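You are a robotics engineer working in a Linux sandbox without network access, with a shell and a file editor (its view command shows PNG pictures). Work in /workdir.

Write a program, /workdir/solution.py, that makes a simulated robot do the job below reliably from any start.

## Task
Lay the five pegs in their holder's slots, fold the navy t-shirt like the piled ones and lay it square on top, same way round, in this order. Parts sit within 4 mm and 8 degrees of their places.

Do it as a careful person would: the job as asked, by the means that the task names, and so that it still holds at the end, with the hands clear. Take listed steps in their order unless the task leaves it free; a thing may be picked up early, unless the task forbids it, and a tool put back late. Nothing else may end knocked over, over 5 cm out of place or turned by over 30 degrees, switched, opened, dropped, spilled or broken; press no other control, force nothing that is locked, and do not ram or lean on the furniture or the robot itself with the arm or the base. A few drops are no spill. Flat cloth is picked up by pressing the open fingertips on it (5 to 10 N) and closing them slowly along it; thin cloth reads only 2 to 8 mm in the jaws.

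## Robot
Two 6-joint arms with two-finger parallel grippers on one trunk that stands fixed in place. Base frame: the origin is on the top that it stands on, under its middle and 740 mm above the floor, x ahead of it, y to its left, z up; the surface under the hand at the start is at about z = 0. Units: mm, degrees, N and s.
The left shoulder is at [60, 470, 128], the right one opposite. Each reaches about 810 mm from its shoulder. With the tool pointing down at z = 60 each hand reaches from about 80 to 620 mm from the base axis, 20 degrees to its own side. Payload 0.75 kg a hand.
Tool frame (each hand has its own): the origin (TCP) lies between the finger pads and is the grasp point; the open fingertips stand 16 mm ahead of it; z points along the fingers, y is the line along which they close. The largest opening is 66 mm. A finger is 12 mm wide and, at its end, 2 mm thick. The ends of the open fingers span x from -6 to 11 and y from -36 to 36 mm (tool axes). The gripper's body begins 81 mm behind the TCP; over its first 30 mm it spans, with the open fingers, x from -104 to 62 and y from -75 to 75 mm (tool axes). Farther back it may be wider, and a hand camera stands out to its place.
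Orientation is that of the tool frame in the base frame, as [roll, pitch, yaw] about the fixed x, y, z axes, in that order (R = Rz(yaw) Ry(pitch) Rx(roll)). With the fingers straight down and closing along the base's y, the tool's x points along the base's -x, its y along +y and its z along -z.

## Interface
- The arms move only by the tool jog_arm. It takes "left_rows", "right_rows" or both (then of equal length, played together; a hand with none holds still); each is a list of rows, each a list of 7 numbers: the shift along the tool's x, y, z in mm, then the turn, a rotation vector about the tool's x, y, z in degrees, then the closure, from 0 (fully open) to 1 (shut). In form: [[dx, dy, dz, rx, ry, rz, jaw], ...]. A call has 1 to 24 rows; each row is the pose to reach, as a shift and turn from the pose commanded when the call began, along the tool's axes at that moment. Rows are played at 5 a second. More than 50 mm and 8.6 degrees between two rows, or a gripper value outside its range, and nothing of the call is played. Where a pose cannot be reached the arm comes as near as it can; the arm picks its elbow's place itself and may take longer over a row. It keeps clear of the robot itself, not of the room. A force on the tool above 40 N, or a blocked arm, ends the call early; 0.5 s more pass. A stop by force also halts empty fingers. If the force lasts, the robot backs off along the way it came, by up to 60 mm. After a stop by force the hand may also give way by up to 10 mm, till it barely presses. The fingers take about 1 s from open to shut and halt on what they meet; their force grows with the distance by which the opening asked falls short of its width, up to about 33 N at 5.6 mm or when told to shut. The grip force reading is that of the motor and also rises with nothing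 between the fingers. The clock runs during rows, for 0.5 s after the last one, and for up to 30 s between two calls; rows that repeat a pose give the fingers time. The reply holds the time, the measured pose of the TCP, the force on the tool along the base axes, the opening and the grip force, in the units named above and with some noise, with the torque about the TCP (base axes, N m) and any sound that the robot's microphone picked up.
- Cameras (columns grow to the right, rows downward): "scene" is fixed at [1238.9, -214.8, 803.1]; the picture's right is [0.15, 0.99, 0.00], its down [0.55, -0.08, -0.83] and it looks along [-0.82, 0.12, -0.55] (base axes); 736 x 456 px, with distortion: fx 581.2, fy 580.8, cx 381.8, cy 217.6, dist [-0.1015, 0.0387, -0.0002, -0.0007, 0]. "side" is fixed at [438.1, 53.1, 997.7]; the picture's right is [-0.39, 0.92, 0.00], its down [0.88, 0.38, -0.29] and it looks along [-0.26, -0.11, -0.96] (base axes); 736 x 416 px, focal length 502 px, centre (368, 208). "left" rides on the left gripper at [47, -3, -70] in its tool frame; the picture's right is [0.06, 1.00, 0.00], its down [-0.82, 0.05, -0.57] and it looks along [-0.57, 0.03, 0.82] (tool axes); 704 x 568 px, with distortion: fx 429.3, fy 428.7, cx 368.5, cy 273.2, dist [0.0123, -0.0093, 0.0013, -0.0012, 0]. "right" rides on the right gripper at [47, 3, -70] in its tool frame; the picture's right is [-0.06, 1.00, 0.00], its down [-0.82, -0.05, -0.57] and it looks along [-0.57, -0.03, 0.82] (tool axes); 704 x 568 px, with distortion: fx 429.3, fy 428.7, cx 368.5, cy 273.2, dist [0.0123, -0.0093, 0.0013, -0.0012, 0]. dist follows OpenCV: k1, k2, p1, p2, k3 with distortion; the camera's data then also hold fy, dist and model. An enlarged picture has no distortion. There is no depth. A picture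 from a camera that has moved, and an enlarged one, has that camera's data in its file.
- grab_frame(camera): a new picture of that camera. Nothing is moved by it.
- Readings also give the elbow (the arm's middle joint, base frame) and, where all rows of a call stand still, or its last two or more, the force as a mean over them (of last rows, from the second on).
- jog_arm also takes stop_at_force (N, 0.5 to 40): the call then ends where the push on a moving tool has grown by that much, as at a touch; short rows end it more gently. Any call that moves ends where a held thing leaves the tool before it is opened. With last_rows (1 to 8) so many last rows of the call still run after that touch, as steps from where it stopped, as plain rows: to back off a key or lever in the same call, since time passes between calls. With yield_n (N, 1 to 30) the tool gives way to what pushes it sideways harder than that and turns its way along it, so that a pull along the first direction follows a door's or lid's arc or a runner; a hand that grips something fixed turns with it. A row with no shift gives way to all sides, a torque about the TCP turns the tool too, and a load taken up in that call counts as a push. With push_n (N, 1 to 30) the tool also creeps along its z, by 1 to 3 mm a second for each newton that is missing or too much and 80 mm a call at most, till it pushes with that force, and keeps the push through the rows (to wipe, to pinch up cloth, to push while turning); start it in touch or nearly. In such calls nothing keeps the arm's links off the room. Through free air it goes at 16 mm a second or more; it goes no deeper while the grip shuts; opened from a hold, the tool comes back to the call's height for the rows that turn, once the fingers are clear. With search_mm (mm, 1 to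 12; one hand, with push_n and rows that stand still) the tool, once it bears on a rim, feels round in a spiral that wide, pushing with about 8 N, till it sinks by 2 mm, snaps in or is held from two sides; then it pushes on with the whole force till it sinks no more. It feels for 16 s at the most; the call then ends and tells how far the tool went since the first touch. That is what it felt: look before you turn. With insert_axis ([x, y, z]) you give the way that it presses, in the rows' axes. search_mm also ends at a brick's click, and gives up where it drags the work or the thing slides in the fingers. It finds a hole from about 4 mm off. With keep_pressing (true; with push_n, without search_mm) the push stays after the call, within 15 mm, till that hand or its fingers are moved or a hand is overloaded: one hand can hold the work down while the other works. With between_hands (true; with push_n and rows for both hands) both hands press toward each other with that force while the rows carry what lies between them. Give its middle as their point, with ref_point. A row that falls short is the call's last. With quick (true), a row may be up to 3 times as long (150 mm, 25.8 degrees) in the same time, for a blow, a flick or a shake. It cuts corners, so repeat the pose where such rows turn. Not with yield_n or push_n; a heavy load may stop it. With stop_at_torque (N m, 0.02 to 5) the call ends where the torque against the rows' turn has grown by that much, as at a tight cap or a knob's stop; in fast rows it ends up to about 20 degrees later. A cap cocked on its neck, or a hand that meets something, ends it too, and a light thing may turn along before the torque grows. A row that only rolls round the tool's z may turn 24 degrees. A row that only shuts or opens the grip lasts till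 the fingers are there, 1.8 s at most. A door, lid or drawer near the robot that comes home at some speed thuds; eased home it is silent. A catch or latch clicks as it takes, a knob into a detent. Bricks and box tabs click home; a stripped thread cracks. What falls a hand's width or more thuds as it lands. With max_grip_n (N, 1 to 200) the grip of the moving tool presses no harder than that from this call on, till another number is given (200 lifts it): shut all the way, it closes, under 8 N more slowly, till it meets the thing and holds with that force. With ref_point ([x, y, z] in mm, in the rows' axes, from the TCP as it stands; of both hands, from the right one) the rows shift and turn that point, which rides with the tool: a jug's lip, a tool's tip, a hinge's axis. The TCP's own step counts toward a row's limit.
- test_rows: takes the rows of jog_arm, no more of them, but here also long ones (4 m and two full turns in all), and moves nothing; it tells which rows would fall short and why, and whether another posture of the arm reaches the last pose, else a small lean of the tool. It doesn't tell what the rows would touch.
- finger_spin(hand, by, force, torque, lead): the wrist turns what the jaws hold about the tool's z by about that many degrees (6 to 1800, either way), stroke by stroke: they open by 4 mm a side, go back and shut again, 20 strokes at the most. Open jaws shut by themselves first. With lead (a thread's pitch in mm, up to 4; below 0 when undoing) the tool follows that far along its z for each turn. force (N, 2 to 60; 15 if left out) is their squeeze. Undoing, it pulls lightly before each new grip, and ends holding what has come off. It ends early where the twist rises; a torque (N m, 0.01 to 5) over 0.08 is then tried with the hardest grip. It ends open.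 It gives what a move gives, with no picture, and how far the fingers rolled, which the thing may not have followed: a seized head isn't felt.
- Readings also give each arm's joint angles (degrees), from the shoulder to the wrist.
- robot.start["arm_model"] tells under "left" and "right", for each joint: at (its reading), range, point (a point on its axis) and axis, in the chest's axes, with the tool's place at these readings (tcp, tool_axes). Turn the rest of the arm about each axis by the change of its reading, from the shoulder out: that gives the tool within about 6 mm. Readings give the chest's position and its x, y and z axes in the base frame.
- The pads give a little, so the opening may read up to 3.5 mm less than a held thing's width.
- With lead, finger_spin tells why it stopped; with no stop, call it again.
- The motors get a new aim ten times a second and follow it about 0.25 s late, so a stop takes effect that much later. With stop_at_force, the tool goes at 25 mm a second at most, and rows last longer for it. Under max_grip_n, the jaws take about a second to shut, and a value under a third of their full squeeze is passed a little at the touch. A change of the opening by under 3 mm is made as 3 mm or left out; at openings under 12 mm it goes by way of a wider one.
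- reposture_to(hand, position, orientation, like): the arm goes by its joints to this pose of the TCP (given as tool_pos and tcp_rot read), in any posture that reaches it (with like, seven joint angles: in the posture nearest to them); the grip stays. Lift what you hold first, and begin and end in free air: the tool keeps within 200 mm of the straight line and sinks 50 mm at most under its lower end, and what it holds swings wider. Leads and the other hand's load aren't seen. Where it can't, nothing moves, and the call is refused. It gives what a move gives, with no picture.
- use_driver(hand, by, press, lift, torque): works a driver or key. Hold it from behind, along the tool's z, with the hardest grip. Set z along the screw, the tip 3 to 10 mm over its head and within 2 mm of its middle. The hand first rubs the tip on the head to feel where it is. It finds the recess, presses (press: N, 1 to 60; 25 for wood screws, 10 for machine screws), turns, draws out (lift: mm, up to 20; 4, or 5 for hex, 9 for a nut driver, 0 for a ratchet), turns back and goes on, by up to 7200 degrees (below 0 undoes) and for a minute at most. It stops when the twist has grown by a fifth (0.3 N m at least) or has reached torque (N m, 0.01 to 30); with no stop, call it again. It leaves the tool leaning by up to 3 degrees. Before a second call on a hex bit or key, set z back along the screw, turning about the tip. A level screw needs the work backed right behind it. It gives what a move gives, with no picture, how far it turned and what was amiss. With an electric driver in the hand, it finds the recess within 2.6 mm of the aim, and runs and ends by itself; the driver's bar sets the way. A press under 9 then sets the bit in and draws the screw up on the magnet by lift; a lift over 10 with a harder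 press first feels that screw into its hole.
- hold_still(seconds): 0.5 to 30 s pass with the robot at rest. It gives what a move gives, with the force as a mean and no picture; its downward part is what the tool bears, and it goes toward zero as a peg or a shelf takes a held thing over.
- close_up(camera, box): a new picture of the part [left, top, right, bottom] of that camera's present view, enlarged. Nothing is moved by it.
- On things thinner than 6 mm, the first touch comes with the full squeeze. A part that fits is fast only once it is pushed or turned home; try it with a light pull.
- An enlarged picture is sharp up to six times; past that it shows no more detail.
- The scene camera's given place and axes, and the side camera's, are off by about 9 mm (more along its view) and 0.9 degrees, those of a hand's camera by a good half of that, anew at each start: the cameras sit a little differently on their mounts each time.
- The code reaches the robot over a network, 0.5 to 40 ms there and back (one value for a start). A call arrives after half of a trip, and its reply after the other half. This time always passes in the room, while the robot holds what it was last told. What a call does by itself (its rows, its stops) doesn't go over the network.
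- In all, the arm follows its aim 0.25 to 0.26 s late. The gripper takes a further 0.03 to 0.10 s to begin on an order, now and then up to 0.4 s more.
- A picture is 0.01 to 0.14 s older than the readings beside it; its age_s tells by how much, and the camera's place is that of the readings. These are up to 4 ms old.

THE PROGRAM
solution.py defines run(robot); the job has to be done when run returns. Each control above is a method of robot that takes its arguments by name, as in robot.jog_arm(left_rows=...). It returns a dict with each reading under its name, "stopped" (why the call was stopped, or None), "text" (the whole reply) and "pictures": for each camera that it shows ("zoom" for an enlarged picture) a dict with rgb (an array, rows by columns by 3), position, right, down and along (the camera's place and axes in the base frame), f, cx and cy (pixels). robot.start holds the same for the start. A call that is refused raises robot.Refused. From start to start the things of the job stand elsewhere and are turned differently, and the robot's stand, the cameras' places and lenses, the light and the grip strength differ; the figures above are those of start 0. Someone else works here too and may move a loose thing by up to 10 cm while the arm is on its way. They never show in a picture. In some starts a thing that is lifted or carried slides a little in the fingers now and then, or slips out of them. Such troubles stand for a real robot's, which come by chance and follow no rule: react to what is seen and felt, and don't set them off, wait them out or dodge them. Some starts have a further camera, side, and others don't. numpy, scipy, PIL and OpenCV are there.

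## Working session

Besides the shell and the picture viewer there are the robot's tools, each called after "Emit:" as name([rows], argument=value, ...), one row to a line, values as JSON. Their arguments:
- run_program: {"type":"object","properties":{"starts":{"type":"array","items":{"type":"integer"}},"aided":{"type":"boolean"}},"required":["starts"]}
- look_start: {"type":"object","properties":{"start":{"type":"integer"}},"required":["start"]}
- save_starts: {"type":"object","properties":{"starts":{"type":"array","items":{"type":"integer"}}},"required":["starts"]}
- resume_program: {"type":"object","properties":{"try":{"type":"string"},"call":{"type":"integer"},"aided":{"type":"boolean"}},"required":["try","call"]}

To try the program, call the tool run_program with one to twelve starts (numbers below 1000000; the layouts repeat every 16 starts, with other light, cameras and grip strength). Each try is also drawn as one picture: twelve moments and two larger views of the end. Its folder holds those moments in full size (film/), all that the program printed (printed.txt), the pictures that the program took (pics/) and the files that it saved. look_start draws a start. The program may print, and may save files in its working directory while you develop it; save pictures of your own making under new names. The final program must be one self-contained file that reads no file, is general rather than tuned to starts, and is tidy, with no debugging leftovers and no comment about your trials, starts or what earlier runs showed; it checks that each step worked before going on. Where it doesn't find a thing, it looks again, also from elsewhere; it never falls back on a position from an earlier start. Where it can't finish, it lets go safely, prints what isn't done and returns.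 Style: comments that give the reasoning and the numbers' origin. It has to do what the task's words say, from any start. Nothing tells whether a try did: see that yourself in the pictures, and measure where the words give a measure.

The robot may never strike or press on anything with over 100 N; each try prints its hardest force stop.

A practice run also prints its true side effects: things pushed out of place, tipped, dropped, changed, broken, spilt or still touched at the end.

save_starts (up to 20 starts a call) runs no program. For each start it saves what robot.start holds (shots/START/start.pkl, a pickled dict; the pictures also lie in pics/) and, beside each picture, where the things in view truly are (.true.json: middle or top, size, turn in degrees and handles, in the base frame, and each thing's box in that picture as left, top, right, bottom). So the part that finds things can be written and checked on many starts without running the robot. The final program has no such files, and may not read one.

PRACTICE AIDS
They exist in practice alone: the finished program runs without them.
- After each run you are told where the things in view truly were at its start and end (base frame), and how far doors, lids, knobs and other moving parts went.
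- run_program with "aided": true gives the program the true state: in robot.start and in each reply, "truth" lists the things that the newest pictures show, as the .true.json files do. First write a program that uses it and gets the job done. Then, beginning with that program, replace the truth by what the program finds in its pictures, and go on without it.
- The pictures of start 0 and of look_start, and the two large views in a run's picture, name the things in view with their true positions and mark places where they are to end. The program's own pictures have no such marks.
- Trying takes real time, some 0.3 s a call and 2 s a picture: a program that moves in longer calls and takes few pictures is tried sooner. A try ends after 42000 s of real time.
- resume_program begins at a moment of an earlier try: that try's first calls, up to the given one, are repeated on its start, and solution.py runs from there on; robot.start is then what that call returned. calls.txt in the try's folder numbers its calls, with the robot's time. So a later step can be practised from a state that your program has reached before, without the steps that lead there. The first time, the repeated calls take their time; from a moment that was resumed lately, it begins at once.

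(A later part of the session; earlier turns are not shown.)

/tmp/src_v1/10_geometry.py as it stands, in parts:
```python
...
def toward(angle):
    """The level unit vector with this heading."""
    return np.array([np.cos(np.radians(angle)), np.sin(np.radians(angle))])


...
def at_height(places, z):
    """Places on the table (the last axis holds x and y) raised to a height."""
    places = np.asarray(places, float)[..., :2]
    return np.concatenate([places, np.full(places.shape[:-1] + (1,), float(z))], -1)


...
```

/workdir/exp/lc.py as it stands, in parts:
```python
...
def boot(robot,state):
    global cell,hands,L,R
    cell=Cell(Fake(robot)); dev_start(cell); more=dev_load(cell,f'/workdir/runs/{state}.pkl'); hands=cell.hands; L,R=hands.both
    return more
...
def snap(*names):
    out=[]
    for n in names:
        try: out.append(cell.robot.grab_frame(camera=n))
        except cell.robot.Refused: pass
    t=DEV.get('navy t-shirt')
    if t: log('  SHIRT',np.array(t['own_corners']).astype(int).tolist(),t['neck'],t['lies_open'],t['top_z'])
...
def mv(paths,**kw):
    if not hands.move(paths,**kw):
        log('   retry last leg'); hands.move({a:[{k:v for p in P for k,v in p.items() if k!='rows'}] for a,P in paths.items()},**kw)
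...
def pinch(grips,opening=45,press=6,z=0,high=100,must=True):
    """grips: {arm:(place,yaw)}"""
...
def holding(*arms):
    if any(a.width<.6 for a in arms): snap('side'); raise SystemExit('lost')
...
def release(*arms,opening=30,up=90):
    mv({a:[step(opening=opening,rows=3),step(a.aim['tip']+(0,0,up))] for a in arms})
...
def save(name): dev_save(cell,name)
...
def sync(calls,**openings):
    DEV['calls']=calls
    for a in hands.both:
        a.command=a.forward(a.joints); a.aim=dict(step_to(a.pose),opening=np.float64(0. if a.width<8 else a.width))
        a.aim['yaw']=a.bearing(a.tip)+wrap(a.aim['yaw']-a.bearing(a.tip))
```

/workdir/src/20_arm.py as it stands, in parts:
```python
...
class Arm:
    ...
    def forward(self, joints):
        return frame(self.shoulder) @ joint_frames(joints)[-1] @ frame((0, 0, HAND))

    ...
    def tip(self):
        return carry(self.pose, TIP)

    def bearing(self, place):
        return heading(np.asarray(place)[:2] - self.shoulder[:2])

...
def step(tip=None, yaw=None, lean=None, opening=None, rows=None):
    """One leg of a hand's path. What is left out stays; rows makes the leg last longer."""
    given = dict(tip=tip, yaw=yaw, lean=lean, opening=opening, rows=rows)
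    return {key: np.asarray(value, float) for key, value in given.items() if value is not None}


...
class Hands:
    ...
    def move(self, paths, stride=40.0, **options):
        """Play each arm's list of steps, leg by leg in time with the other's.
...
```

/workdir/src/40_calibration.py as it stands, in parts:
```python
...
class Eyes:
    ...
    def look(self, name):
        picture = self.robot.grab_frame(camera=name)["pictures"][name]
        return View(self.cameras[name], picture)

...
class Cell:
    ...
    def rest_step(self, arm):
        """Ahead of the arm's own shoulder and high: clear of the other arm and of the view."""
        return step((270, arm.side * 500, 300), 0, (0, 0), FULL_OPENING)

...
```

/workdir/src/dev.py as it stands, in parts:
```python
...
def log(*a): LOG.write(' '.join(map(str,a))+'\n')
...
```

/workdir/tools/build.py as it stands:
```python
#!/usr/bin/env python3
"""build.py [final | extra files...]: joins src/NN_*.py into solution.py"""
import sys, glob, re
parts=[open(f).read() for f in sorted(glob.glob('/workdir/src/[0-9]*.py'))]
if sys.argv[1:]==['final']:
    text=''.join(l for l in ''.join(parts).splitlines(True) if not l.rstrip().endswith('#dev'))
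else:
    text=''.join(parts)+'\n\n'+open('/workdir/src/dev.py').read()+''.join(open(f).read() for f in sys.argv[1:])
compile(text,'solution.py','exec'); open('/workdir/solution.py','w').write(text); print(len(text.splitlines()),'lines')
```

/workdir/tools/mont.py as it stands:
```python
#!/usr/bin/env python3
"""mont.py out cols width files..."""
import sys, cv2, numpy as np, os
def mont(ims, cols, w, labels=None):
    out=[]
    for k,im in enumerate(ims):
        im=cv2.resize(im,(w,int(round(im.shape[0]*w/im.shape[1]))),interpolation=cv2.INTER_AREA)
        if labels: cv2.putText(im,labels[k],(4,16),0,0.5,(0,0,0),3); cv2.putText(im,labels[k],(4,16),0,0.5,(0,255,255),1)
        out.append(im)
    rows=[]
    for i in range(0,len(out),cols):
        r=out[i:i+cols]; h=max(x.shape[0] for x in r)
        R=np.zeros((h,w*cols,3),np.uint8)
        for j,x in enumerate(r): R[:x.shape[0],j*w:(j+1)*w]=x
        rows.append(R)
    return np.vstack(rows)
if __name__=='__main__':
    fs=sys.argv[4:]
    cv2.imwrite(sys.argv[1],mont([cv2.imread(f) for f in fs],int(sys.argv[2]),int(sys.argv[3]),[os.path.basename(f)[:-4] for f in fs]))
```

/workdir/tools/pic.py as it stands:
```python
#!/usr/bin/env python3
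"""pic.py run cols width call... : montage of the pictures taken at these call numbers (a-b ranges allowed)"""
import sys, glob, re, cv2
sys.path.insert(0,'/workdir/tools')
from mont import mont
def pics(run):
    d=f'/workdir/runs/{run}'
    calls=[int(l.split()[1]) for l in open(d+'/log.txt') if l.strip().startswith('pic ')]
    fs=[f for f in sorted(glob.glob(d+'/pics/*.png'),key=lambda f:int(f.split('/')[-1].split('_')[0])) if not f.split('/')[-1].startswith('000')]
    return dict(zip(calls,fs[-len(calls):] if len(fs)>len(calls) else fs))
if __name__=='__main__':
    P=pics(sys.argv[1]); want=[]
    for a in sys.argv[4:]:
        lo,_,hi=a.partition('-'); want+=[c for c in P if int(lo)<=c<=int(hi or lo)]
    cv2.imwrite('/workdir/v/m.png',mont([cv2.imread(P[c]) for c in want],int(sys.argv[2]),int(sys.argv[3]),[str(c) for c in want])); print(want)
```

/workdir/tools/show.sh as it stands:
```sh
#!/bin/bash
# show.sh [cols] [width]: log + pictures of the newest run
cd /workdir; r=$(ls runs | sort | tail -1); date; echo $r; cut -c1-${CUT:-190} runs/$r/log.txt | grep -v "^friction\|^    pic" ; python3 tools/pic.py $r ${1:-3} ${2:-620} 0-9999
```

View /workdir/v/m.png

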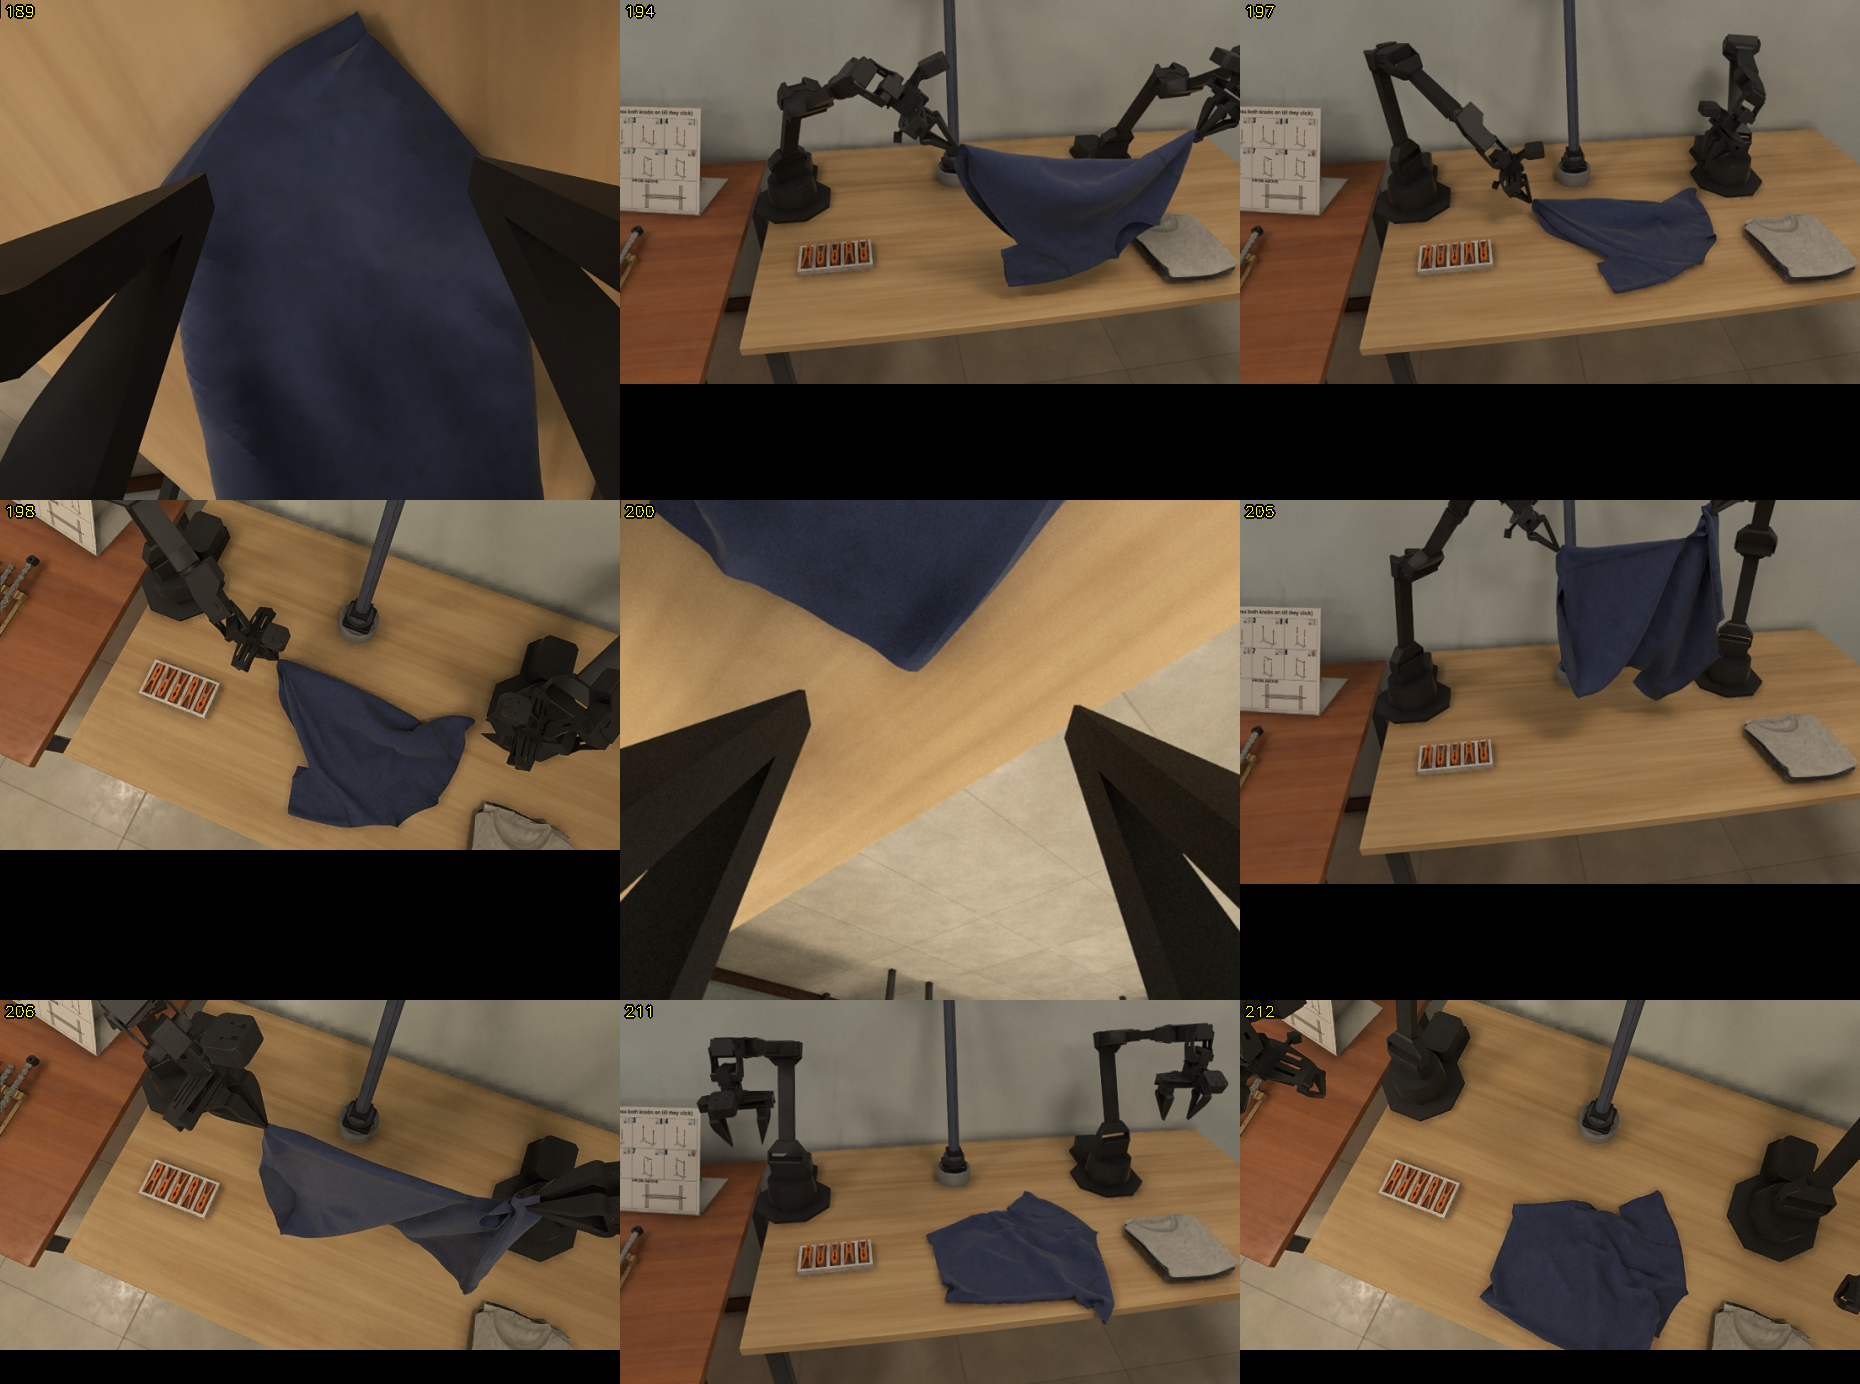

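```bash
cd /workdir && cat > exp/e9.py <<'EOF'
def main(robot):
    boot(robot,'021_start0/s2'); sync(195)
    release(R)
    pinch({R:((455,28),95)},opening=46,high=60)
    mv({L:[step((200,330,200)),step((300,345,420),-90,(0,-30)),step((250,345,400)),step(rows=4)],R:[step((420,-20,150)),step((300,-115,420),90,(0,30)),step((250,-115,400))]},stride=46)
    holding(L,R); snap('scene','side'); save('s1')
    mv({a:[step((190,y,370)),step((240,y,330)),step((520,y,130)),step((520,y,25))] for a,y in((L,345),(R,-115))})
    snap('scene'); save('s2')
    release(L,R); mv({a:[cell.rest_step(a)] for a in(L,R)},stride=48)
    snap('scene','side'); save('s3')
EOF
python3 tools/build.py exp/lc.py exp/e9.py
```

```text
1505 lines
```

Emit:
resume_program(try="021_start0", call=195, aided=true)

```text
start 0: the program ran to its end; ended at 329 s after 5 calls; force stops 0; side effects: ft tee is still touched; picture: runs/023_start0/film.png
truly, at the start (base frame, mm): peg holder middle [325.0, -342.0, 8.0], turned -177.0 degrees; line peg middle [430.0, 59.0, 8.0], turned 112.0 degrees; line peg middle [368.0, -62.0, 8.0], turned 111.0 degrees; line peg middle [438.0, -167.0, 8.0], turned -122.0 degrees; line peg middle [212.0, 54.0, 8.0], turned -133.0 degrees; line peg middle [240.0, -16.0, 8.0], turned 10.0 degrees; navy t-shirt middle [371.0, 252.0, 26.0], its own corners (two of the hem, then the upper outer ends) [[427.0, 272.0, 6.0], [398.0, 227.0, 2.0], [363.0, 286.0, 1.0], [363.0, 106.0, 7.0]], the middle of its top edge [329.0, 216.0, 2.0], 20% lying open
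truly, at the end (base frame, mm): peg holder middle [322.0, -343.0, 8.0], turned -178.0 degrees; line peg middle [319.0, -274.0, 14.0], turned 1.0 degrees; line peg middle [322.0, -377.0, 14.0], turned 2.0 degrees; line peg middle [324.0, -408.0, 14.0], turned 179.0 degrees; line peg middle [322.0, -309.0, 14.0], turned -178.0 degrees; line peg middle [321.0, -344.0, 14.0], turned 2.0 degrees; navy t-shirt middle [280.0, 121.0, 12.0], its own corners (two of the hem, then the upper outer ends) [[318.0, 54.0, 2.0], [208.0, -128.0, 2.0], [489.0, 32.0, 1.0], [169.0, 350.0, 43.0]], the middle of its top edge [379.0, 283.0, 2.0], 61% lying open; piled t-shirt middle [412.0, 508.0, 31.0], turned 94.0 degrees; piled t-shirt middle [399.0, 513.0, 10.0], turned 91.0 degrees
ABORT pinch missed
```

```bash
cd /workdir && tools/show.sh 3 620
```

```text
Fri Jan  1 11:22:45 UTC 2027
023_start0
    t=322.4 w=47 #196 n=6 r tip=[ 167.6 -144.9  142. ] miss=[-2.7  1.8  3.8] F=[-0.3  0.  -2.3] w=29.7
    t=325.3 w=74 #197 n=11 r tip=[448.8  28.6  18.7] miss=[-6.2  0.6  2.7] F=[0.9 0.9 1.9] w=46.5
    t=326.1 w=81 #198 n=1 r tip=[451.1  30.4  11.4] miss=[-3.9  2.4  3.4] F=[2.5 2.6 2.1] w=46.5
    t=329.0 w=113 #199 n=6 r tip=[454.5  36.7   4.6] miss=[-0.5  8.7 -3.4] F=[-3.4 -5.5  6.6] w=0.0
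PINCH [('right', 0.0, array([454.5,  36.7,   4.6]))]
  SHIRT [[318, 54, 2], [208, -128, 2], [489, 32, 1], [169, 350, 43]] [379.0, 283.0, 2.0] 0.61 66.0
PRINT ABORT pinch missed
[200]
```

View /workdir/v/m.png

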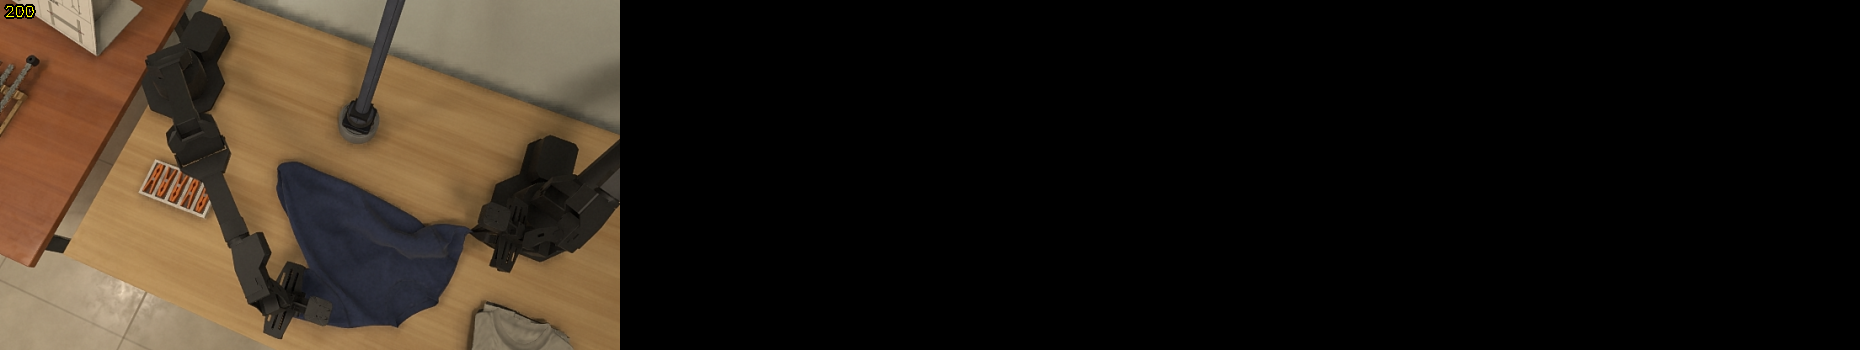

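```bash
cd /workdir
grep -h "PINCH" runs/01[4-9]_start0/log.txt runs/02*/log.txt | cut -c1-150; cat runs/016_start0/log.txt | cut -c1-170 | tail -30; BOX=0,660,-250,550 python3 tools/top.py 016_start0 s2 2 212-230
```

```text
PINCH [('left', 3.1, array([369.2, 127.3,   3.2]))]
PINCH [('right', 3.8, array([278.4,   5.1,   4. ]))]
PINCH [('left', 2.1, array([476.5, -37.1,   5.4]))]
PINCH [('left', 0.0, array([240.6, 263.4,   2.7])), ('right', 1.8, array([418.3,  81.4,   4.3]))]
PINCH [('left', 4.5, array([245. ,   1.9,   9.5]))]
PINCH [('right', 2.8, array([434.2, -22.3,  10.5]))]
PINCH [('left', 0.0, array([334.9, -87.4,   5.2]))]
PINCH [('right', 2.1, array([ 176.8, -110.6,    3.7]))]
PINCH [('left', 2.8, array([221.8, 225.9,   2.8])), ('right', 2.4, array([409.6,  79.1,   4.8]))]
PINCH [('left', 2.4, array([301.6, 252.9,   2.8]))]
PINCH [('left', 0.0, array([241. , 251. ,   2.7]))]
PINCH [('left', 0.0, array([195.3, 253.9,   2.4]))]
PINCH [('left', 2.1, array([138.1, 241.7,   2.3]))]
PINCH [('left', 3.1, array([367.4, 124.5,   3.3]))]
PINCH [('right', 1.0, array([320.1,  30. ,   2.1]))]
PINCH [('right', 0.0, array([322. ,  30.5,   2.4]))]
PINCH [('right', 1.8, array([321.2,  31.8,   2.3]))]
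PINCH [('left', 4.2, array([458.4,  21.6,   3.9]))]
PINCH [('right', 0.0, array([454.5,  36.7,   4.6]))]
    t=332.6 w=30 #205 n=17 l tip=[218.8 231.4  15.3] miss=[-1.2  1.4 -0.7] F=[ 0.5 -1.   0.6] w=44.8
    t=332.6 w=30 #205 n=17 r tip=[403.6  69.6  15.6] miss=[-4.4  1.6 -0.4] F=[0.  0.6 0. ] w=44.4
    t=333.4 w=34 #206 n=1 l tip=[219.1 231.3   6.7] miss=[-0.9  1.3 -1.3] F=[ 0.3 -1.7  1.6] w=44.8
    t=333.4 w=34 #206 n=1 r tip=[404.6  69.2   8.1] miss=[-3.4  1.2  0.1] F=[0.3 1.3 0.9] w=44.4
    t=335.9 w=54 #207 n=6 l tip=[221.8 225.9   2.8] miss=[ 1.8 -4.1 -5.2] F=[-0.6 -0.4  9.3] w=2.8
    t=335.9 w=54 #207 n=6 r tip=[409.6  79.1   4.8] miss=[ 1.6 11.1 -3.2] F=[-4.9 -7.8  6.1] w=2.4
PINCH [('left', 2.8, array([221.8, 225.9,   2.8])), ('right', 2.4, array([409.6,  79.1,   4.8]))]
    pic 208 side
  SHIRT [[320, -22, 2], [192, -168, 2], [486, -36, 7], [193, 259, 1]] [360.0, 208.0, 2.0] 0.59 50.0
    t=340.8 w=95 #209 n=21 l tip=[113.9 250.1 440.6] miss=[ 3.9 -4.9  0.6] F=[ 0.3 -2.8  4.8] w=2.4
    t=340.8 w=95 #209 n=21 r tip=[ 98.4 -11.5 436.2] miss=[-11.6   3.5  -3.8] F=[0.2 6.  4.3] w=2.4
    pic 210 scene
    pic 211 side
  SHIRT [[25, 238, 37], [46, -27, 27], [137, -45, 319], [167, 212, 331]] [165.0, 114.0, 424.0] 0.22 471.0
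friction [3.  5.5 6.  2.2 2.4 3.3] [ 2.4  2.4 -3.  -0.4  3.5  3.9]
SAVED s1 after call 211
    t=344.7 w=128 #212 n=16 l tip=[518.3 253.3  18.6] miss=[-1.7 -1.7 -3.4] F=[-5.5  0.6 -1.3] w=2.4
    t=344.7 w=128 #212 n=16 r tip=[511.  -10.5  15.9] miss=[-9.   4.5 -6.1] F=[-2.7 -0.8  0.4] w=2.4
    t=346.6 w=138 #213 n=6 l tip=[519.7 255.6 105.1] miss=[-0.3  0.6 -6.9] F=[-0.8  0.9 -1.8] w=29.7
    t=346.6 w=138 #213 n=6 r tip=[513.1  -8.9 106.4] miss=[-6.9  6.1 -5.6] F=[ 0.7  1.  -1.8] w=30.4
    t=350.5 w=141 #214 n=16 l tip=[267.5 497.2 301.9] miss=[-2.5 -2.8  1.9] F=[-0.6 -0.1 -2.6] w=65.8
    t=350.5 w=141 #214 n=16 r tip=[ 270.3 -499.   303.6] miss=[0.3 1.  3.6] F=[ 0.8  1.1 -1.7] w=66.1
    pic 215 scene
    pic 216 side
  SHIRT [[120, 242, 5], [130, -10, 14], [430, -48, 1], [476, 264, 1]] [564.0, 118.0, 2.0] 0.75 38.0
friction [3.  5.5 6.  2.2 2.4 3.3] [ 2.4  2.4 -3.  -0.4  3.5  3.9]
SAVED s2 after call 216
PRINT ABORT not flat
[215, 216]
```

View /workdir/v/m.png

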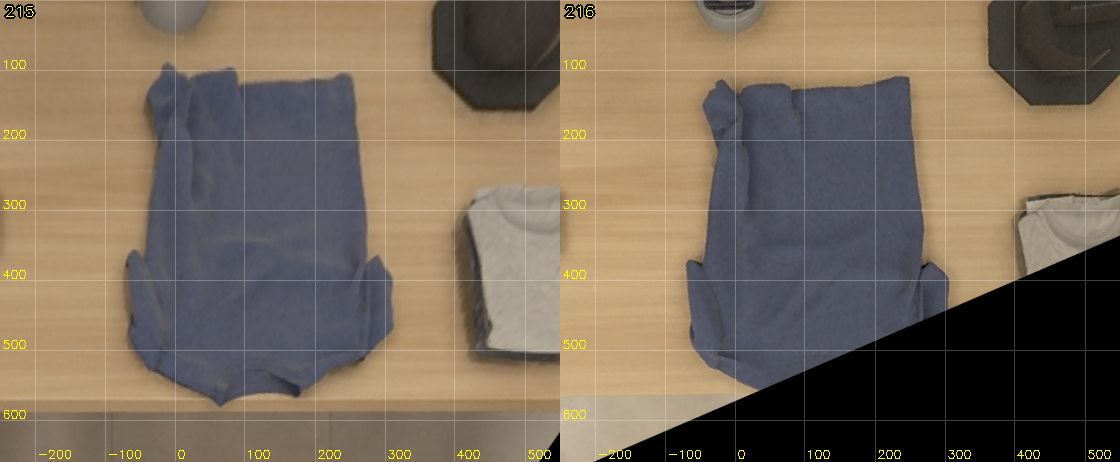

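```bash
cd /workdir && cat > exp/e10.py <<'EOF'
def trial(pr,pl,lean,press,opening,n):
    G={R:pr,L:pl}
    P={}
    for a,p in G.items():
        yaw=a.bearing(p); P[a]=[step(at_height(p,60),yaw,lean*toward(yaw),opening),step(at_height(p,16))]
    mv(P,stride=46)
    mv({a:[step(at_height(p,8))] for a,p in G.items()})
    t=hands.clock
    hands.move({a:[step(rows=2),step(opening=17,rows=n),step(opening=0)] for a in G},push_n=press)
    for a in G: a.command=a.forward(a.joints); a.aim=dict(a.aim,tip=a.tip)
    w=[(a.name[0],a.width,round(a.tip[2],1),a.force.tolist()) for a in G]; t=hands.clock-t
    mv({a:[step(a.tip+(0,0,28))] for a in G})
    cell.eyes.look('right'); cell.eyes.look('left')
    log('TRIAL',lean,press,opening,n,round(t,1),w,[a.width for a in G])
    mv({a:[step(at_height(a.tip,5)),step(opening=opening,rows=3),step(at_height(a.tip,60))] for a in G})
def main(robot):
    boot(robot,'016_start0/s2')
    mv({R:[step((200,0,150),70)],L:[step((400,260,150),-37)]},stride=46)
    trial((170,60),(400,210),0,6,46,3)
    trial((240,60),(470,200),0,9,46,3)
    trial((300,45),(480,135),0,9,46,9)
    trial((165,110),(340,215),0,9,30,3)
    trial((240,125),(420,150),30,6,46,3)
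    trial((370,60),(170,200),30,9,46,3)
    trial((430,50),(230,205),30,9,46,9)
    mv({a:[cell.rest_step(a)] for a in(L,R)},stride=48); snap('side')
EOF
python3 tools/build.py exp/lc.py exp/e10.py
```

```text
1521 lines
```

Emit:
resume_program(try="016_start0", call=216, aided=true)

```text
start 0: the program ran to its end; ended at 461 s after 54 calls; force stops 0; side effects: none; picture: runs/024_start0/film.png
truly, at the start (base frame, mm): peg holder middle [325.0, -342.0, 8.0], turned -177.0 degrees; line peg middle [430.0, 59.0, 8.0], turned 112.0 degrees; line peg middle [368.0, -62.0, 8.0], turned 111.0 degrees; line peg middle [438.0, -167.0, 8.0], turned -122.0 degrees; line peg middle [212.0, 54.0, 8.0], turned -133.0 degrees; line peg middle [240.0, -16.0, 8.0], turned 10.0 degrees; navy t-shirt middle [371.0, 252.0, 26.0], its own corners (two of the hem, then the upper outer ends) [[427.0, 272.0, 6.0], [398.0, 227.0, 2.0], [363.0, 286.0, 1.0], [363.0, 106.0, 7.0]], the middle of its top edge [329.0, 216.0, 2.0], 20% lying open
truly, at the end (base frame, mm): peg holder middle [322.0, -343.0, 8.0], turned -178.0 degrees; line peg middle [319.0, -274.0, 14.0], turned 1.0 degrees; line peg middle [322.0, -377.0, 14.0], turned 2.0 degrees; line peg middle [324.0, -408.0, 14.0], turned 179.0 degrees; line peg middle [322.0, -309.0, 14.0], turned -178.0 degrees; line peg middle [321.0, -344.0, 14.0], turned 2.0 degrees; navy t-shirt middle [371.0, 122.0, 9.0], its own corners (two of the hem, then the upper outer ends) [[130.0, 234.0, 2.0], [158.0, 20.0, 10.0], [412.0, -38.0, 1.0], [473.0, 264.0, 1.0]], the middle of its top edge [575.0, 101.0, 2.0], 65% lying open; piled t-shirt middle [412.0, 508.0, 31.0], turned 94.0 degrees; piled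 t-shirt middle [399.0, 513.0, 10.0], turned 91.0 degrees
```

```bash
cd /workdir && tools/show.sh 4 400 | grep -v "^    t="
```

```text
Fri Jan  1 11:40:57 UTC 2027
024_start0
TRIAL 0 6 46 3 7.1 [('r', 2.4, np.float64(1.6), [-0.1, -2.7, 8.2]), ('l', 5.9, np.float64(3.5), [0.9, -1.1, 8.3])] [2.4, 3.8]
   retry last leg
TRIAL 0 9 46 3 11.7 [('r', 0.0, np.float64(1.6), [1.9, 3.1, 9.8]), ('l', 2.8, np.float64(3.4), [-0.3, -1.3, 11.0])] [0.0, 2.8]
   retry last leg
TRIAL 0 9 46 9 13.4 [('r', 0.0, np.float64(2.0), [1.3, 0.6, 10.1]), ('l', 3.1, np.float64(3.5), [0.8, -0.3, 10.5])] [0.0, 3.1]
TRIAL 0 9 30 3 3.2 [('r', 0.0, np.float64(1.4), [-1.9, -7.5, 9.7]), ('l', 1.8, np.float64(3.5), [0.7, -0.6, 7.8])] [0.0, 1.8]
TRIAL 30 6 46 3 3.9 [('r', 3.1, np.float64(4.3), [-0.1, -6.7, 6.7]), ('l', 3.8, np.float64(7.0), [-4.2, 2.6, 9.0])] [3.1, 3.8]
TRIAL 30 9 46 3 3.4 [('r', 2.8, np.float64(5.5), [-2.8, -5.1, 10.5]), ('l', 3.8, np.float64(5.6), [0.0, 2.6, 7.7])] [2.8, 3.8]
TRIAL 30 9 46 9 3.6 [('r', 3.5, np.float64(6.0), [-4.9, -5.5, 10.2]), ('l', 3.5, np.float64(6.0), [-1.6, 3.0, 9.5])] [3.1, 3.5]
  SHIRT [[130, 234, 2], [158, 20, 10], [412, -38, 1], [473, 264, 1]] [575.0, 101.0, 2.0] 0.65 37.0
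[222, 223, 230, 231, 238, 239, 245, 246, 252, 253, 259, 260, 266, 267, 270]
```

View /workdir/v/m.png

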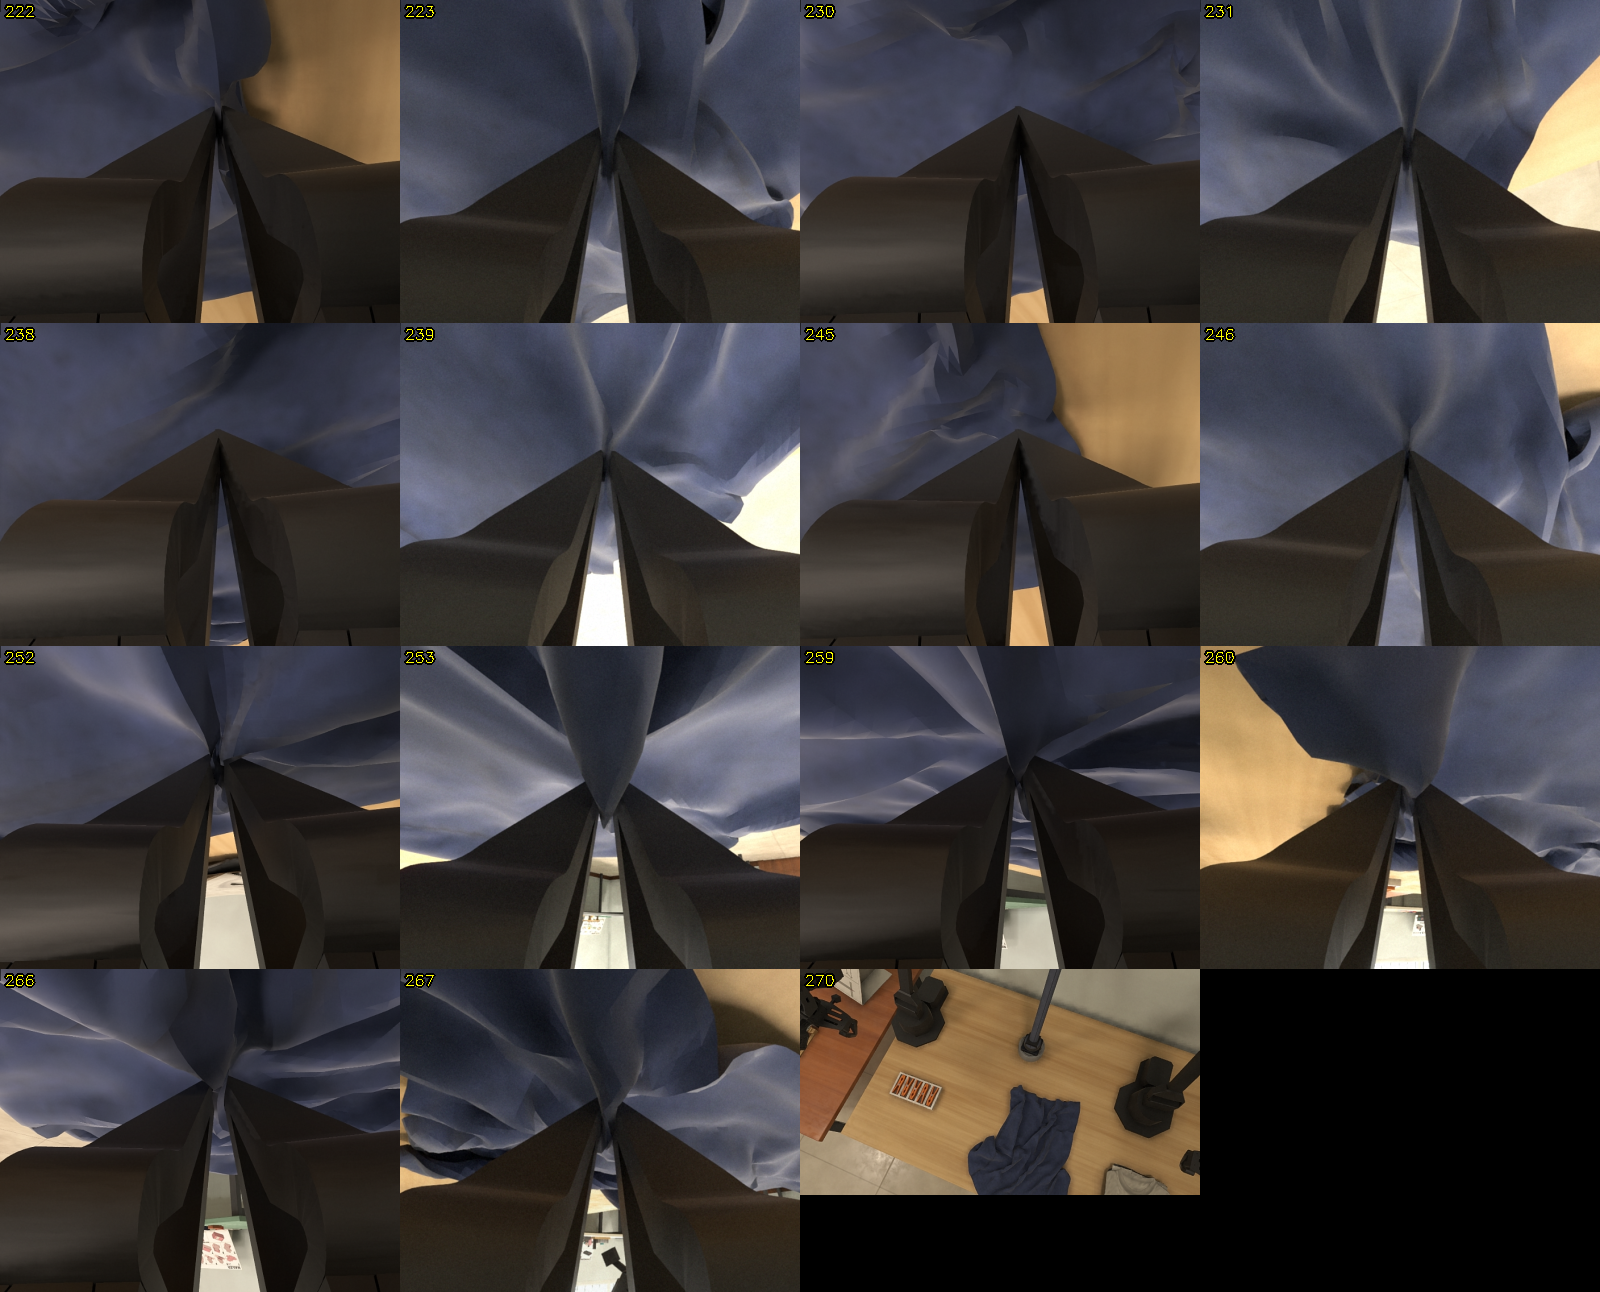

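```bash
cd /workdir && cut -c1-260 runs/024_start0/log.txt | head -70; tail -60 runs/024_start0/calls.txt | cut -c1-200 | head -30
```

```text
    t=353.6 w=2 #217 n=12 r tip=[191.6  -1.5 146.8] miss=[-8.4 -1.5 -3.2] F=[-1.6 -5.3 -1.8] w=66.1
    t=353.6 w=2 #217 n=12 l tip=[399.3 262.2 148. ] miss=[-0.7  2.2 -2. ] F=[-4.5  2.1 -1.6] w=65.8
    t=355.1 w=6 #218 n=5 r tip=[161.6  61.5  17.8] miss=[-8.4  1.5  1.8] F=[-0.1  0.5  1. ] w=45.8
    t=355.1 w=6 #218 n=5 l tip=[398.  212.7  14.3] miss=[-2.   2.7 -1.7] F=[ 0.7 -0.5  1.8] w=46.5
    t=356.1 w=12 #219 n=1 r tip=[162.1  60.6   8.8] miss=[-7.9  0.6  0.8] F=[0.1 0.6 1.7] w=45.8
    t=356.1 w=12 #219 n=1 l tip=[399.8 210.7   7. ] miss=[-0.2  0.7 -1. ] F=[ 0.7 -0.8  1. ] w=46.5
    t=363.2 w=81 #220 n=6 r tip=[164.1  65.6   1.6] miss=[-5.9  5.6 -6.4] F=[-0.1 -2.7  8.2] w=2.4
    t=363.2 w=81 #220 n=6 l tip=[402.2 206.9   3.5] miss=[ 2.2 -3.1 -4.5] F=[ 0.9 -1.1  8.3] w=5.9
    t=364.7 w=96 #221 n=2 r tip=[164.1  66.7  32. ] miss=[0.  1.1 2.4] F=[-0.2 -2.3 -0.2] w=2.4
    t=364.7 w=96 #221 n=2 l tip=[400.4 209.1  27.8] miss=[-1.8  2.2 -3.8] F=[-0.4 -0.6 -2.3] w=3.8
    pic 222 right
    pic 223 left
TRIAL 0 6 46 3 7.1 [('r', 2.4, np.float64(1.6), [-0.1, -2.7, 8.2]), ('l', 5.9, np.float64(3.5), [0.9, -1.1, 8.3])] [2.4, 3.8]
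    t=367.0 w=113 #224 n=6 r tip=[164.   68.9  56.4] miss=[-0.1  2.2 -3.6] F=[-0.2  0.5 -1.5] w=46.2
    t=367.0 w=113 #224 n=6 l tip=[400.3 212.5  57.7] miss=[-0.1  3.4 -2.3] F=[ 0.  -0.1 -2.8] w=45.5
    t=368.3 w=115 #225 n=4 r tip=[239.8  61.   17.3] miss=[-0.2  1.   1.3] F=[0.5 0.5 1.5] w=46.2
    t=368.3 w=115 #225 n=4 l tip=[471.  205.2  16.5] miss=[1.  5.2 0.5] F=[ 0.6 -0.2  1.2] w=45.5
    t=369.1 w=119 #226 n=1 r tip=[239.4  60.5   8.8] miss=[-0.6  0.5  0.8] F=[0.4 0.7 1.5] w=46.2
    t=369.1 w=119 #226 n=1 l tip=[469.7 203.3   8. ] miss=[-0.3  3.3  0. ] F=[0.8 0.1 1.2] w=45.5
    t=380.8 w=224 #227 n=6 r tip=[241.1  68.3   1.6] miss=[ 1.1  8.3 -6.4] F=[1.9 3.1 9.8] w=0.0
    t=380.8 w=224 #227 n=6 l tip=[476.2 198.8   3.4] miss=[ 6.2 -1.2 -4.6] F=[-0.3 -1.3 11. ] w=2.8
    t=382.4 w=248 #228 n=1 r tip=[237.7  68.   29.8] miss=[-3.4 -0.3  0.2] F=[-2.4 -6.  -0.7] w=0.0 !! stopped in row 1 (right hand): the held thing left the tool; the commanded pose is now the measured one ['stopped in row 1 (right hand): the held thing left 
    t=382.4 w=248 #228 n=1 l tip=[475.7 200.8  24.3] miss=[-0.5  2.  -7.1] F=[1.6 0.  0.6] w=2.8 !! stopped in row 1 (right hand): the held thing left the tool; the commanded pose is now the measured one ['stopped in row 1 (right hand): the held thing left the
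   retry last leg
    t=383.4 w=264 #229 n=1 r tip=[241.   71.8  35.6] miss=[-0.1  3.4  6. ] F=[2.7 8.4 0.2] w=0.0
    t=383.4 w=264 #229 n=1 l tip=[477.6 198.3  34.7] miss=[ 1.4 -0.4  3.4] F=[ 3.3 -2.2 -1.8] w=2.8
    pic 230 right
    pic 231 left
TRIAL 0 9 46 3 11.7 [('r', 0.0, np.float64(1.6), [1.9, 3.1, 9.8]), ('l', 2.8, np.float64(3.4), [-0.3, -1.3, 11.0])] [0.0, 2.8]
    t=385.7 w=276 #232 n=6 r tip=[241.   74.9  66.7] miss=[0.  3.1 6.7] F=[ 0.9  0.  -2.2] w=45.8
    t=385.7 w=276 #232 n=6 l tip=[478.8 197.2  66.1] miss=[ 1.2 -1.1  6.1] F=[-1.2  0.3 -1.9] w=45.8
    t=387.0 w=277 #233 n=4 r tip=[301.3  46.3  22.2] miss=[1.3 1.3 6.2] F=[2.3 2.3 0.4] w=45.8
    t=387.0 w=277 #233 n=4 l tip=[481.  132.5  24.8] miss=[ 1.  -2.5  8.8] F=[ 1.7 -0.7  1.7] w=45.8
    t=387.8 w=280 #234 n=1 r tip=[301.7  48.2  21.9] miss=[ 1.7  3.2 13.9] F=[-3.4 -7.1  0. ] w=45.8
    t=387.8 w=280 #234 n=1 l tip=[482.6 132.5  17.5] miss=[ 2.6 -2.5  9.5] F=[ 0.9 -1.   1.8] w=45.8
    t=401.2 w=392 #235 n=12 r tip=[302.6  57.6   2. ] miss=[ 2.6 12.6 -6. ] F=[ 1.3  0.6 10.1] w=0.0
    t=401.2 w=392 #235 n=12 l tip=[487.8 128.2   3.5] miss=[ 7.8 -6.8 -4.5] F=[ 0.8 -0.3 10.5] w=3.1
    t=402.8 w=405 #236 n=1 r tip=[298.7  58.5  32.4] miss=[-3.9  0.9  2.3] F=[-4.2 -6.7 -0.7] w=0.0 !! stopped in row 1 (right hand): the held thing left the tool; the commanded pose is now the measured one ['stopped in row 1 (right hand): the held thing left 
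    t=402.8 w=405 #236 n=1 l tip=[490.  127.6  29.5] miss=[ 2.1 -0.6 -2. ] F=[ 2.7 -2.2  0. ] w=3.1 !! stopped in row 1 (right hand): the held thing left the tool; the commanded pose is now the measured one ['stopped in row 1 (right hand): the held thing left 
   retry last leg
    t=403.7 w=410 #237 n=1 r tip=[301.   60.7  36.1] miss=[-1.6  3.1  6.1] F=[4.  9.8 0.1] w=0.0
    t=403.7 w=410 #237 n=1 l tip=[489.3 126.7  38.1] miss=[ 1.5 -1.5  6.6] F=[ 7.8 -6.8 -1.2] w=3.1
    pic 238 right
    pic 239 left
TRIAL 0 9 46 9 13.4 [('r', 0.0, np.float64(2.0), [1.3, 0.6, 10.1]), ('l', 3.1, np.float64(3.5), [0.8, -0.3, 10.5])] [0.0, 3.1]
    t=405.9 w=423 #240 n=6 r tip=[299.8  60.8  60.9] miss=[-1.2  0.2  0.9] F=[ 1.2  1.2 -1.8] w=46.5
    t=405.9 w=423 #240 n=6 l tip=[491.2 125.3  67.1] miss=[ 2.  -1.4  7.1] F=[ 0.3 -0.3 -2.6] w=46.2
    t=407.7 w=425 #241 n=6 r tip=[163.5 115.7  27.5] miss=[-1.5  5.7 11.5] F=[-1.7 -3.5  1.4] w=29.7
    t=407.7 w=425 #241 n=6 l tip=[339.7 209.5  22.2] miss=[-0.3 -5.5  6.2] F=[-0.1  0.1  1.1] w=30.1
    t=408.4 w=429 #242 n=1 r tip=[163.2 113.7  17.1] miss=[-1.8  3.7  9.1] F=[-0.1 -0.6  1.1] w=29.7
    t=408.4 w=429 #242 n=1 l tip=[341.8 211.9  14.2] miss=[ 1.8 -3.1  6.2] F=[ 0.7 -1.8  1.2] w=30.1
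    t=411.6 w=461 #243 n=6 r tip=[162.8 121.    1.4] miss=[-2.2 11.  -6.6] F=[-1.9 -7.5  9.7] w=0.0
    t=411.6 w=461 #243 n=6 l tip=[348.4 206.1   3.5] miss=[ 8.4 -8.9 -4.5] F=[ 0.7 -0.6  7.8] w=1.8
    t=412.5 w=471 #244 n=2 r tip=[160.5 122.6  20.5] miss=[-2.2  1.6 -8.9] F=[ 1.5  6.8 -1. ] w=0.0
    t=412.5 w=471 #244 n=2 l tip=[344.5 209.4  28.9] miss=[-3.8  3.3 -2.6] F=[-0.9  0.1 -2.3] w=1.8
    pic 245 right
    pic 246 left
TRIAL 0 9 30 3 3.2 [('r', 0.0, np.float64(1.4), [-1.9, -7.5, 9.7]), ('l', 1.8, np.float64(3.5), [0.7, -0.6, 7.8])] [0.0, 1.8]
    t=419.6 w=530 #247 n=6 r tip=[159.9 121.3  49.5] miss=[ -0.7  -1.3 -10.5] F=[2.8 9.8 1.2] w=30.4
    t=419.6 w=530 #247 n=6 l tip=[342.7 209.7  54.3] miss=[-1.8  0.3 -5.7] F=[-0.7  1.  -2.2] w=30.4
    t=421.6 w=534 #248 n=7 r tip=[241.  123.8  13.5] miss=[ 1.  -1.2 -2.5] F=[-0.4  0.8  1. ] w=45.8
    t=421.6 w=534 #248 n=7 l tip=[417.7 153.2  11.1] miss=[-2.3  3.2 -4.9] F=[ 0.6 -0.9  1.6] w=46.5
    t=422.3 w=538 #249 n=1 r tip=[240.5 126.1   6.6] miss=[ 0.5  1.1 -1.4] F=[-1.7 -5.4  1.2] w=45.8
    t=422.3 w=538 #249 n=1 l tip=[420.3 151.5   7.3] miss=[ 0.3  1.5 -0.7] F=[-0.7  1.2  4.2] w=46.5
    t=426.2 w=567 #250 n=6 r tip=[249.6 140.4   4.3] miss=[ 9.6 15.4 -3.7] F=[-0.1 -6.7  6.7] w=3.1
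    t=426.2 w=567 #250 n=6 l tip=[423.4 147.9   7. ] miss=[ 3.4 -2.1 -1. ] F=[-4.2  2.6  9. ] w=3.8
    t=427.2 w=575 #251 n=2 r tip=[250.6 140.8  26.1] miss=[ 0.9  0.4 -6.2] F=[ 0.9 -0.3 -2.6] w=3.1
    t=427.2 w=575 #251 n=2 l tip=[422.2 148.   29.1] miss=[-1.3  0.1 -5.9] F=[-1.5  0.2 -2.6] w=3.8
    pic 252 right
    pic 253 left
211 340.9 s grab_frame
212 344.7 s jog_arm
213 346.6 s jog_arm
214 350.5 s jog_arm
215 350.5 s grab_frame
216 350.6 s grab_frame
217 353.6 s jog_arm
218 355.1 s jog_arm
219 356.1 s jog_arm
220 363.2 s jog_arm
221 364.7 s jog_arm
222 364.7 s grab_frame
223 364.8 s grab_frame
224 367.0 s jog_arm
225 368.3 s jog_arm
226 369.1 s jog_arm
227 380.8 s jog_arm
228 382.4 s jog_arm
229 383.4 s jog_arm
230 383.4 s grab_frame
231 383.5 s grab_frame
232 385.7 s jog_arm
233 387.0 s jog_arm
234 387.8 s jog_arm
235 401.2 s jog_arm
236 402.8 s jog_arm
237 403.7 s jog_arm
238 403.7 s grab_frame
239 403.8 s grab_frame
240 405.9 s jog_arm
```

```bash
cd /workdir && cut -c1-220 runs/020_start0/log.txt | grep -v "^    pic"; python3 - <<'EOF'
import sys,cv2
sys.path.insert(0,'tools')
from pic import pics
from mont import mont
P=pics('020_start0'); ims=[(255*(cv2.imread(P[c])[60:380,130:600]/255.)**.6).astype('u1') for c in P]
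cv2.imwrite('v/m.png',mont(ims,4,470,[str(c) for c in P]))
EOF
```

```text
    t=308.4 w=22 #188 n=16 r tip=[320.6  24.8  14.7] miss=[-1.4  0.8 -1.3] F=[0.3 0.2 1.1] w=45.1
    t=309.2 w=27 #189 n=1 r tip=[320.3  24.1   5.9] miss=[-1.7  0.1 -2.1] F=[2.3 4.  0.5] w=45.1
309.9 [320.5  24.1   4.7] [1.6 2.4 1. ] 45.1 0.0 ["right joints allow a turn about the tool's z of: [200.0, -140.0]"]
311.7 [320.8  26.4   2.4] [-1.  -2.7  7.1] 34.6 0.1 ["right joints allow a turn about the tool's z of: [200.0, -140.0]"]
312.9 [320.5  26.7   2.3] [-1.4 -1.2  8.4] 22.0 1.3 ["right joints allow a turn about the tool's z of: [200.0, -140.0]"]
314.6 [322.4  27.    2.4] [1.3 1.5 6. ] 11.2 0.2 ["right joints allow a turn about the tool's z of: [200.0, -140.0]"]
320.2 [321.8  26.5   2.2] [-2.5 -3.3  7.5] 3.1 9.5 ["right joints allow a turn about the tool's z of: [200.0, -140.0]"]
    t=321.1 w=119 #201 n=1 r tip=[322.6  27.9  26.1] miss=[ 0.8  1.4 -1.1] F=[-1.1 -0.8 -1.7] w=3.1
W 3.1
    t=323.3 w=132 #203 n=6 r tip=[321.   25.6  51.3] miss=[-0.8 -0.9 -5.8] F=[ 0.1  1.  -1.8] w=39.9
    t=324.5 w=138 #204 n=3 r tip=[330.7  50.1  15.6] miss=[-4.3  2.1 -0.4] F=[0.1 0.3 1.5] w=59.8
    t=325.2 w=142 #205 n=1 r tip=[331.3  51.3   9. ] miss=[-3.7  3.3  1. ] F=[-2.3 -3.9  0.7] w=59.8
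326.0 [332.1  51.2   6.9] [-2.6 -4.3  0.5] 59.8 0.1 ["right joints allow a turn about the tool's z of: [200.0, -140.0]"]
327.7 [334.   54.1   3.6] [-1.3 -3.5  6.7] 44.8 0.4 ["right joints allow a turn about the tool's z of: [200.0, -140.0]"]
329.1 [335.6  55.2   3.7] [-0.3  0.   9.2] 30.1 0.6 ["right joints allow a turn about the tool's z of: [200.0, -140.0]"]
330.3 [332.9  54.6   3.7] [-2.4 -3.7  6.8] 13.6 1.6 ["right joints allow a turn about the tool's z of: [200.0, -140.0]"]
331.9 [333.6  55.4   3.5] [-0.6  2.1  9.9] 3.1 33.1 ["right joints allow a turn about the tool's z of: [200.0, -140.0]"]
    t=332.7 w=201 #217 n=1 r tip=[334.1  55.5  32.9] miss=[0.5 0.1 4.4] F=[-4.4 -7.5 -0.6] w=3.1
W 3.1
    t=334.9 w=216 #219 n=6 r tip=[333.   54.   54.2] miss=[-0.6 -1.4 -4.3] F=[5.5 9.2 0.4] w=39.9
```

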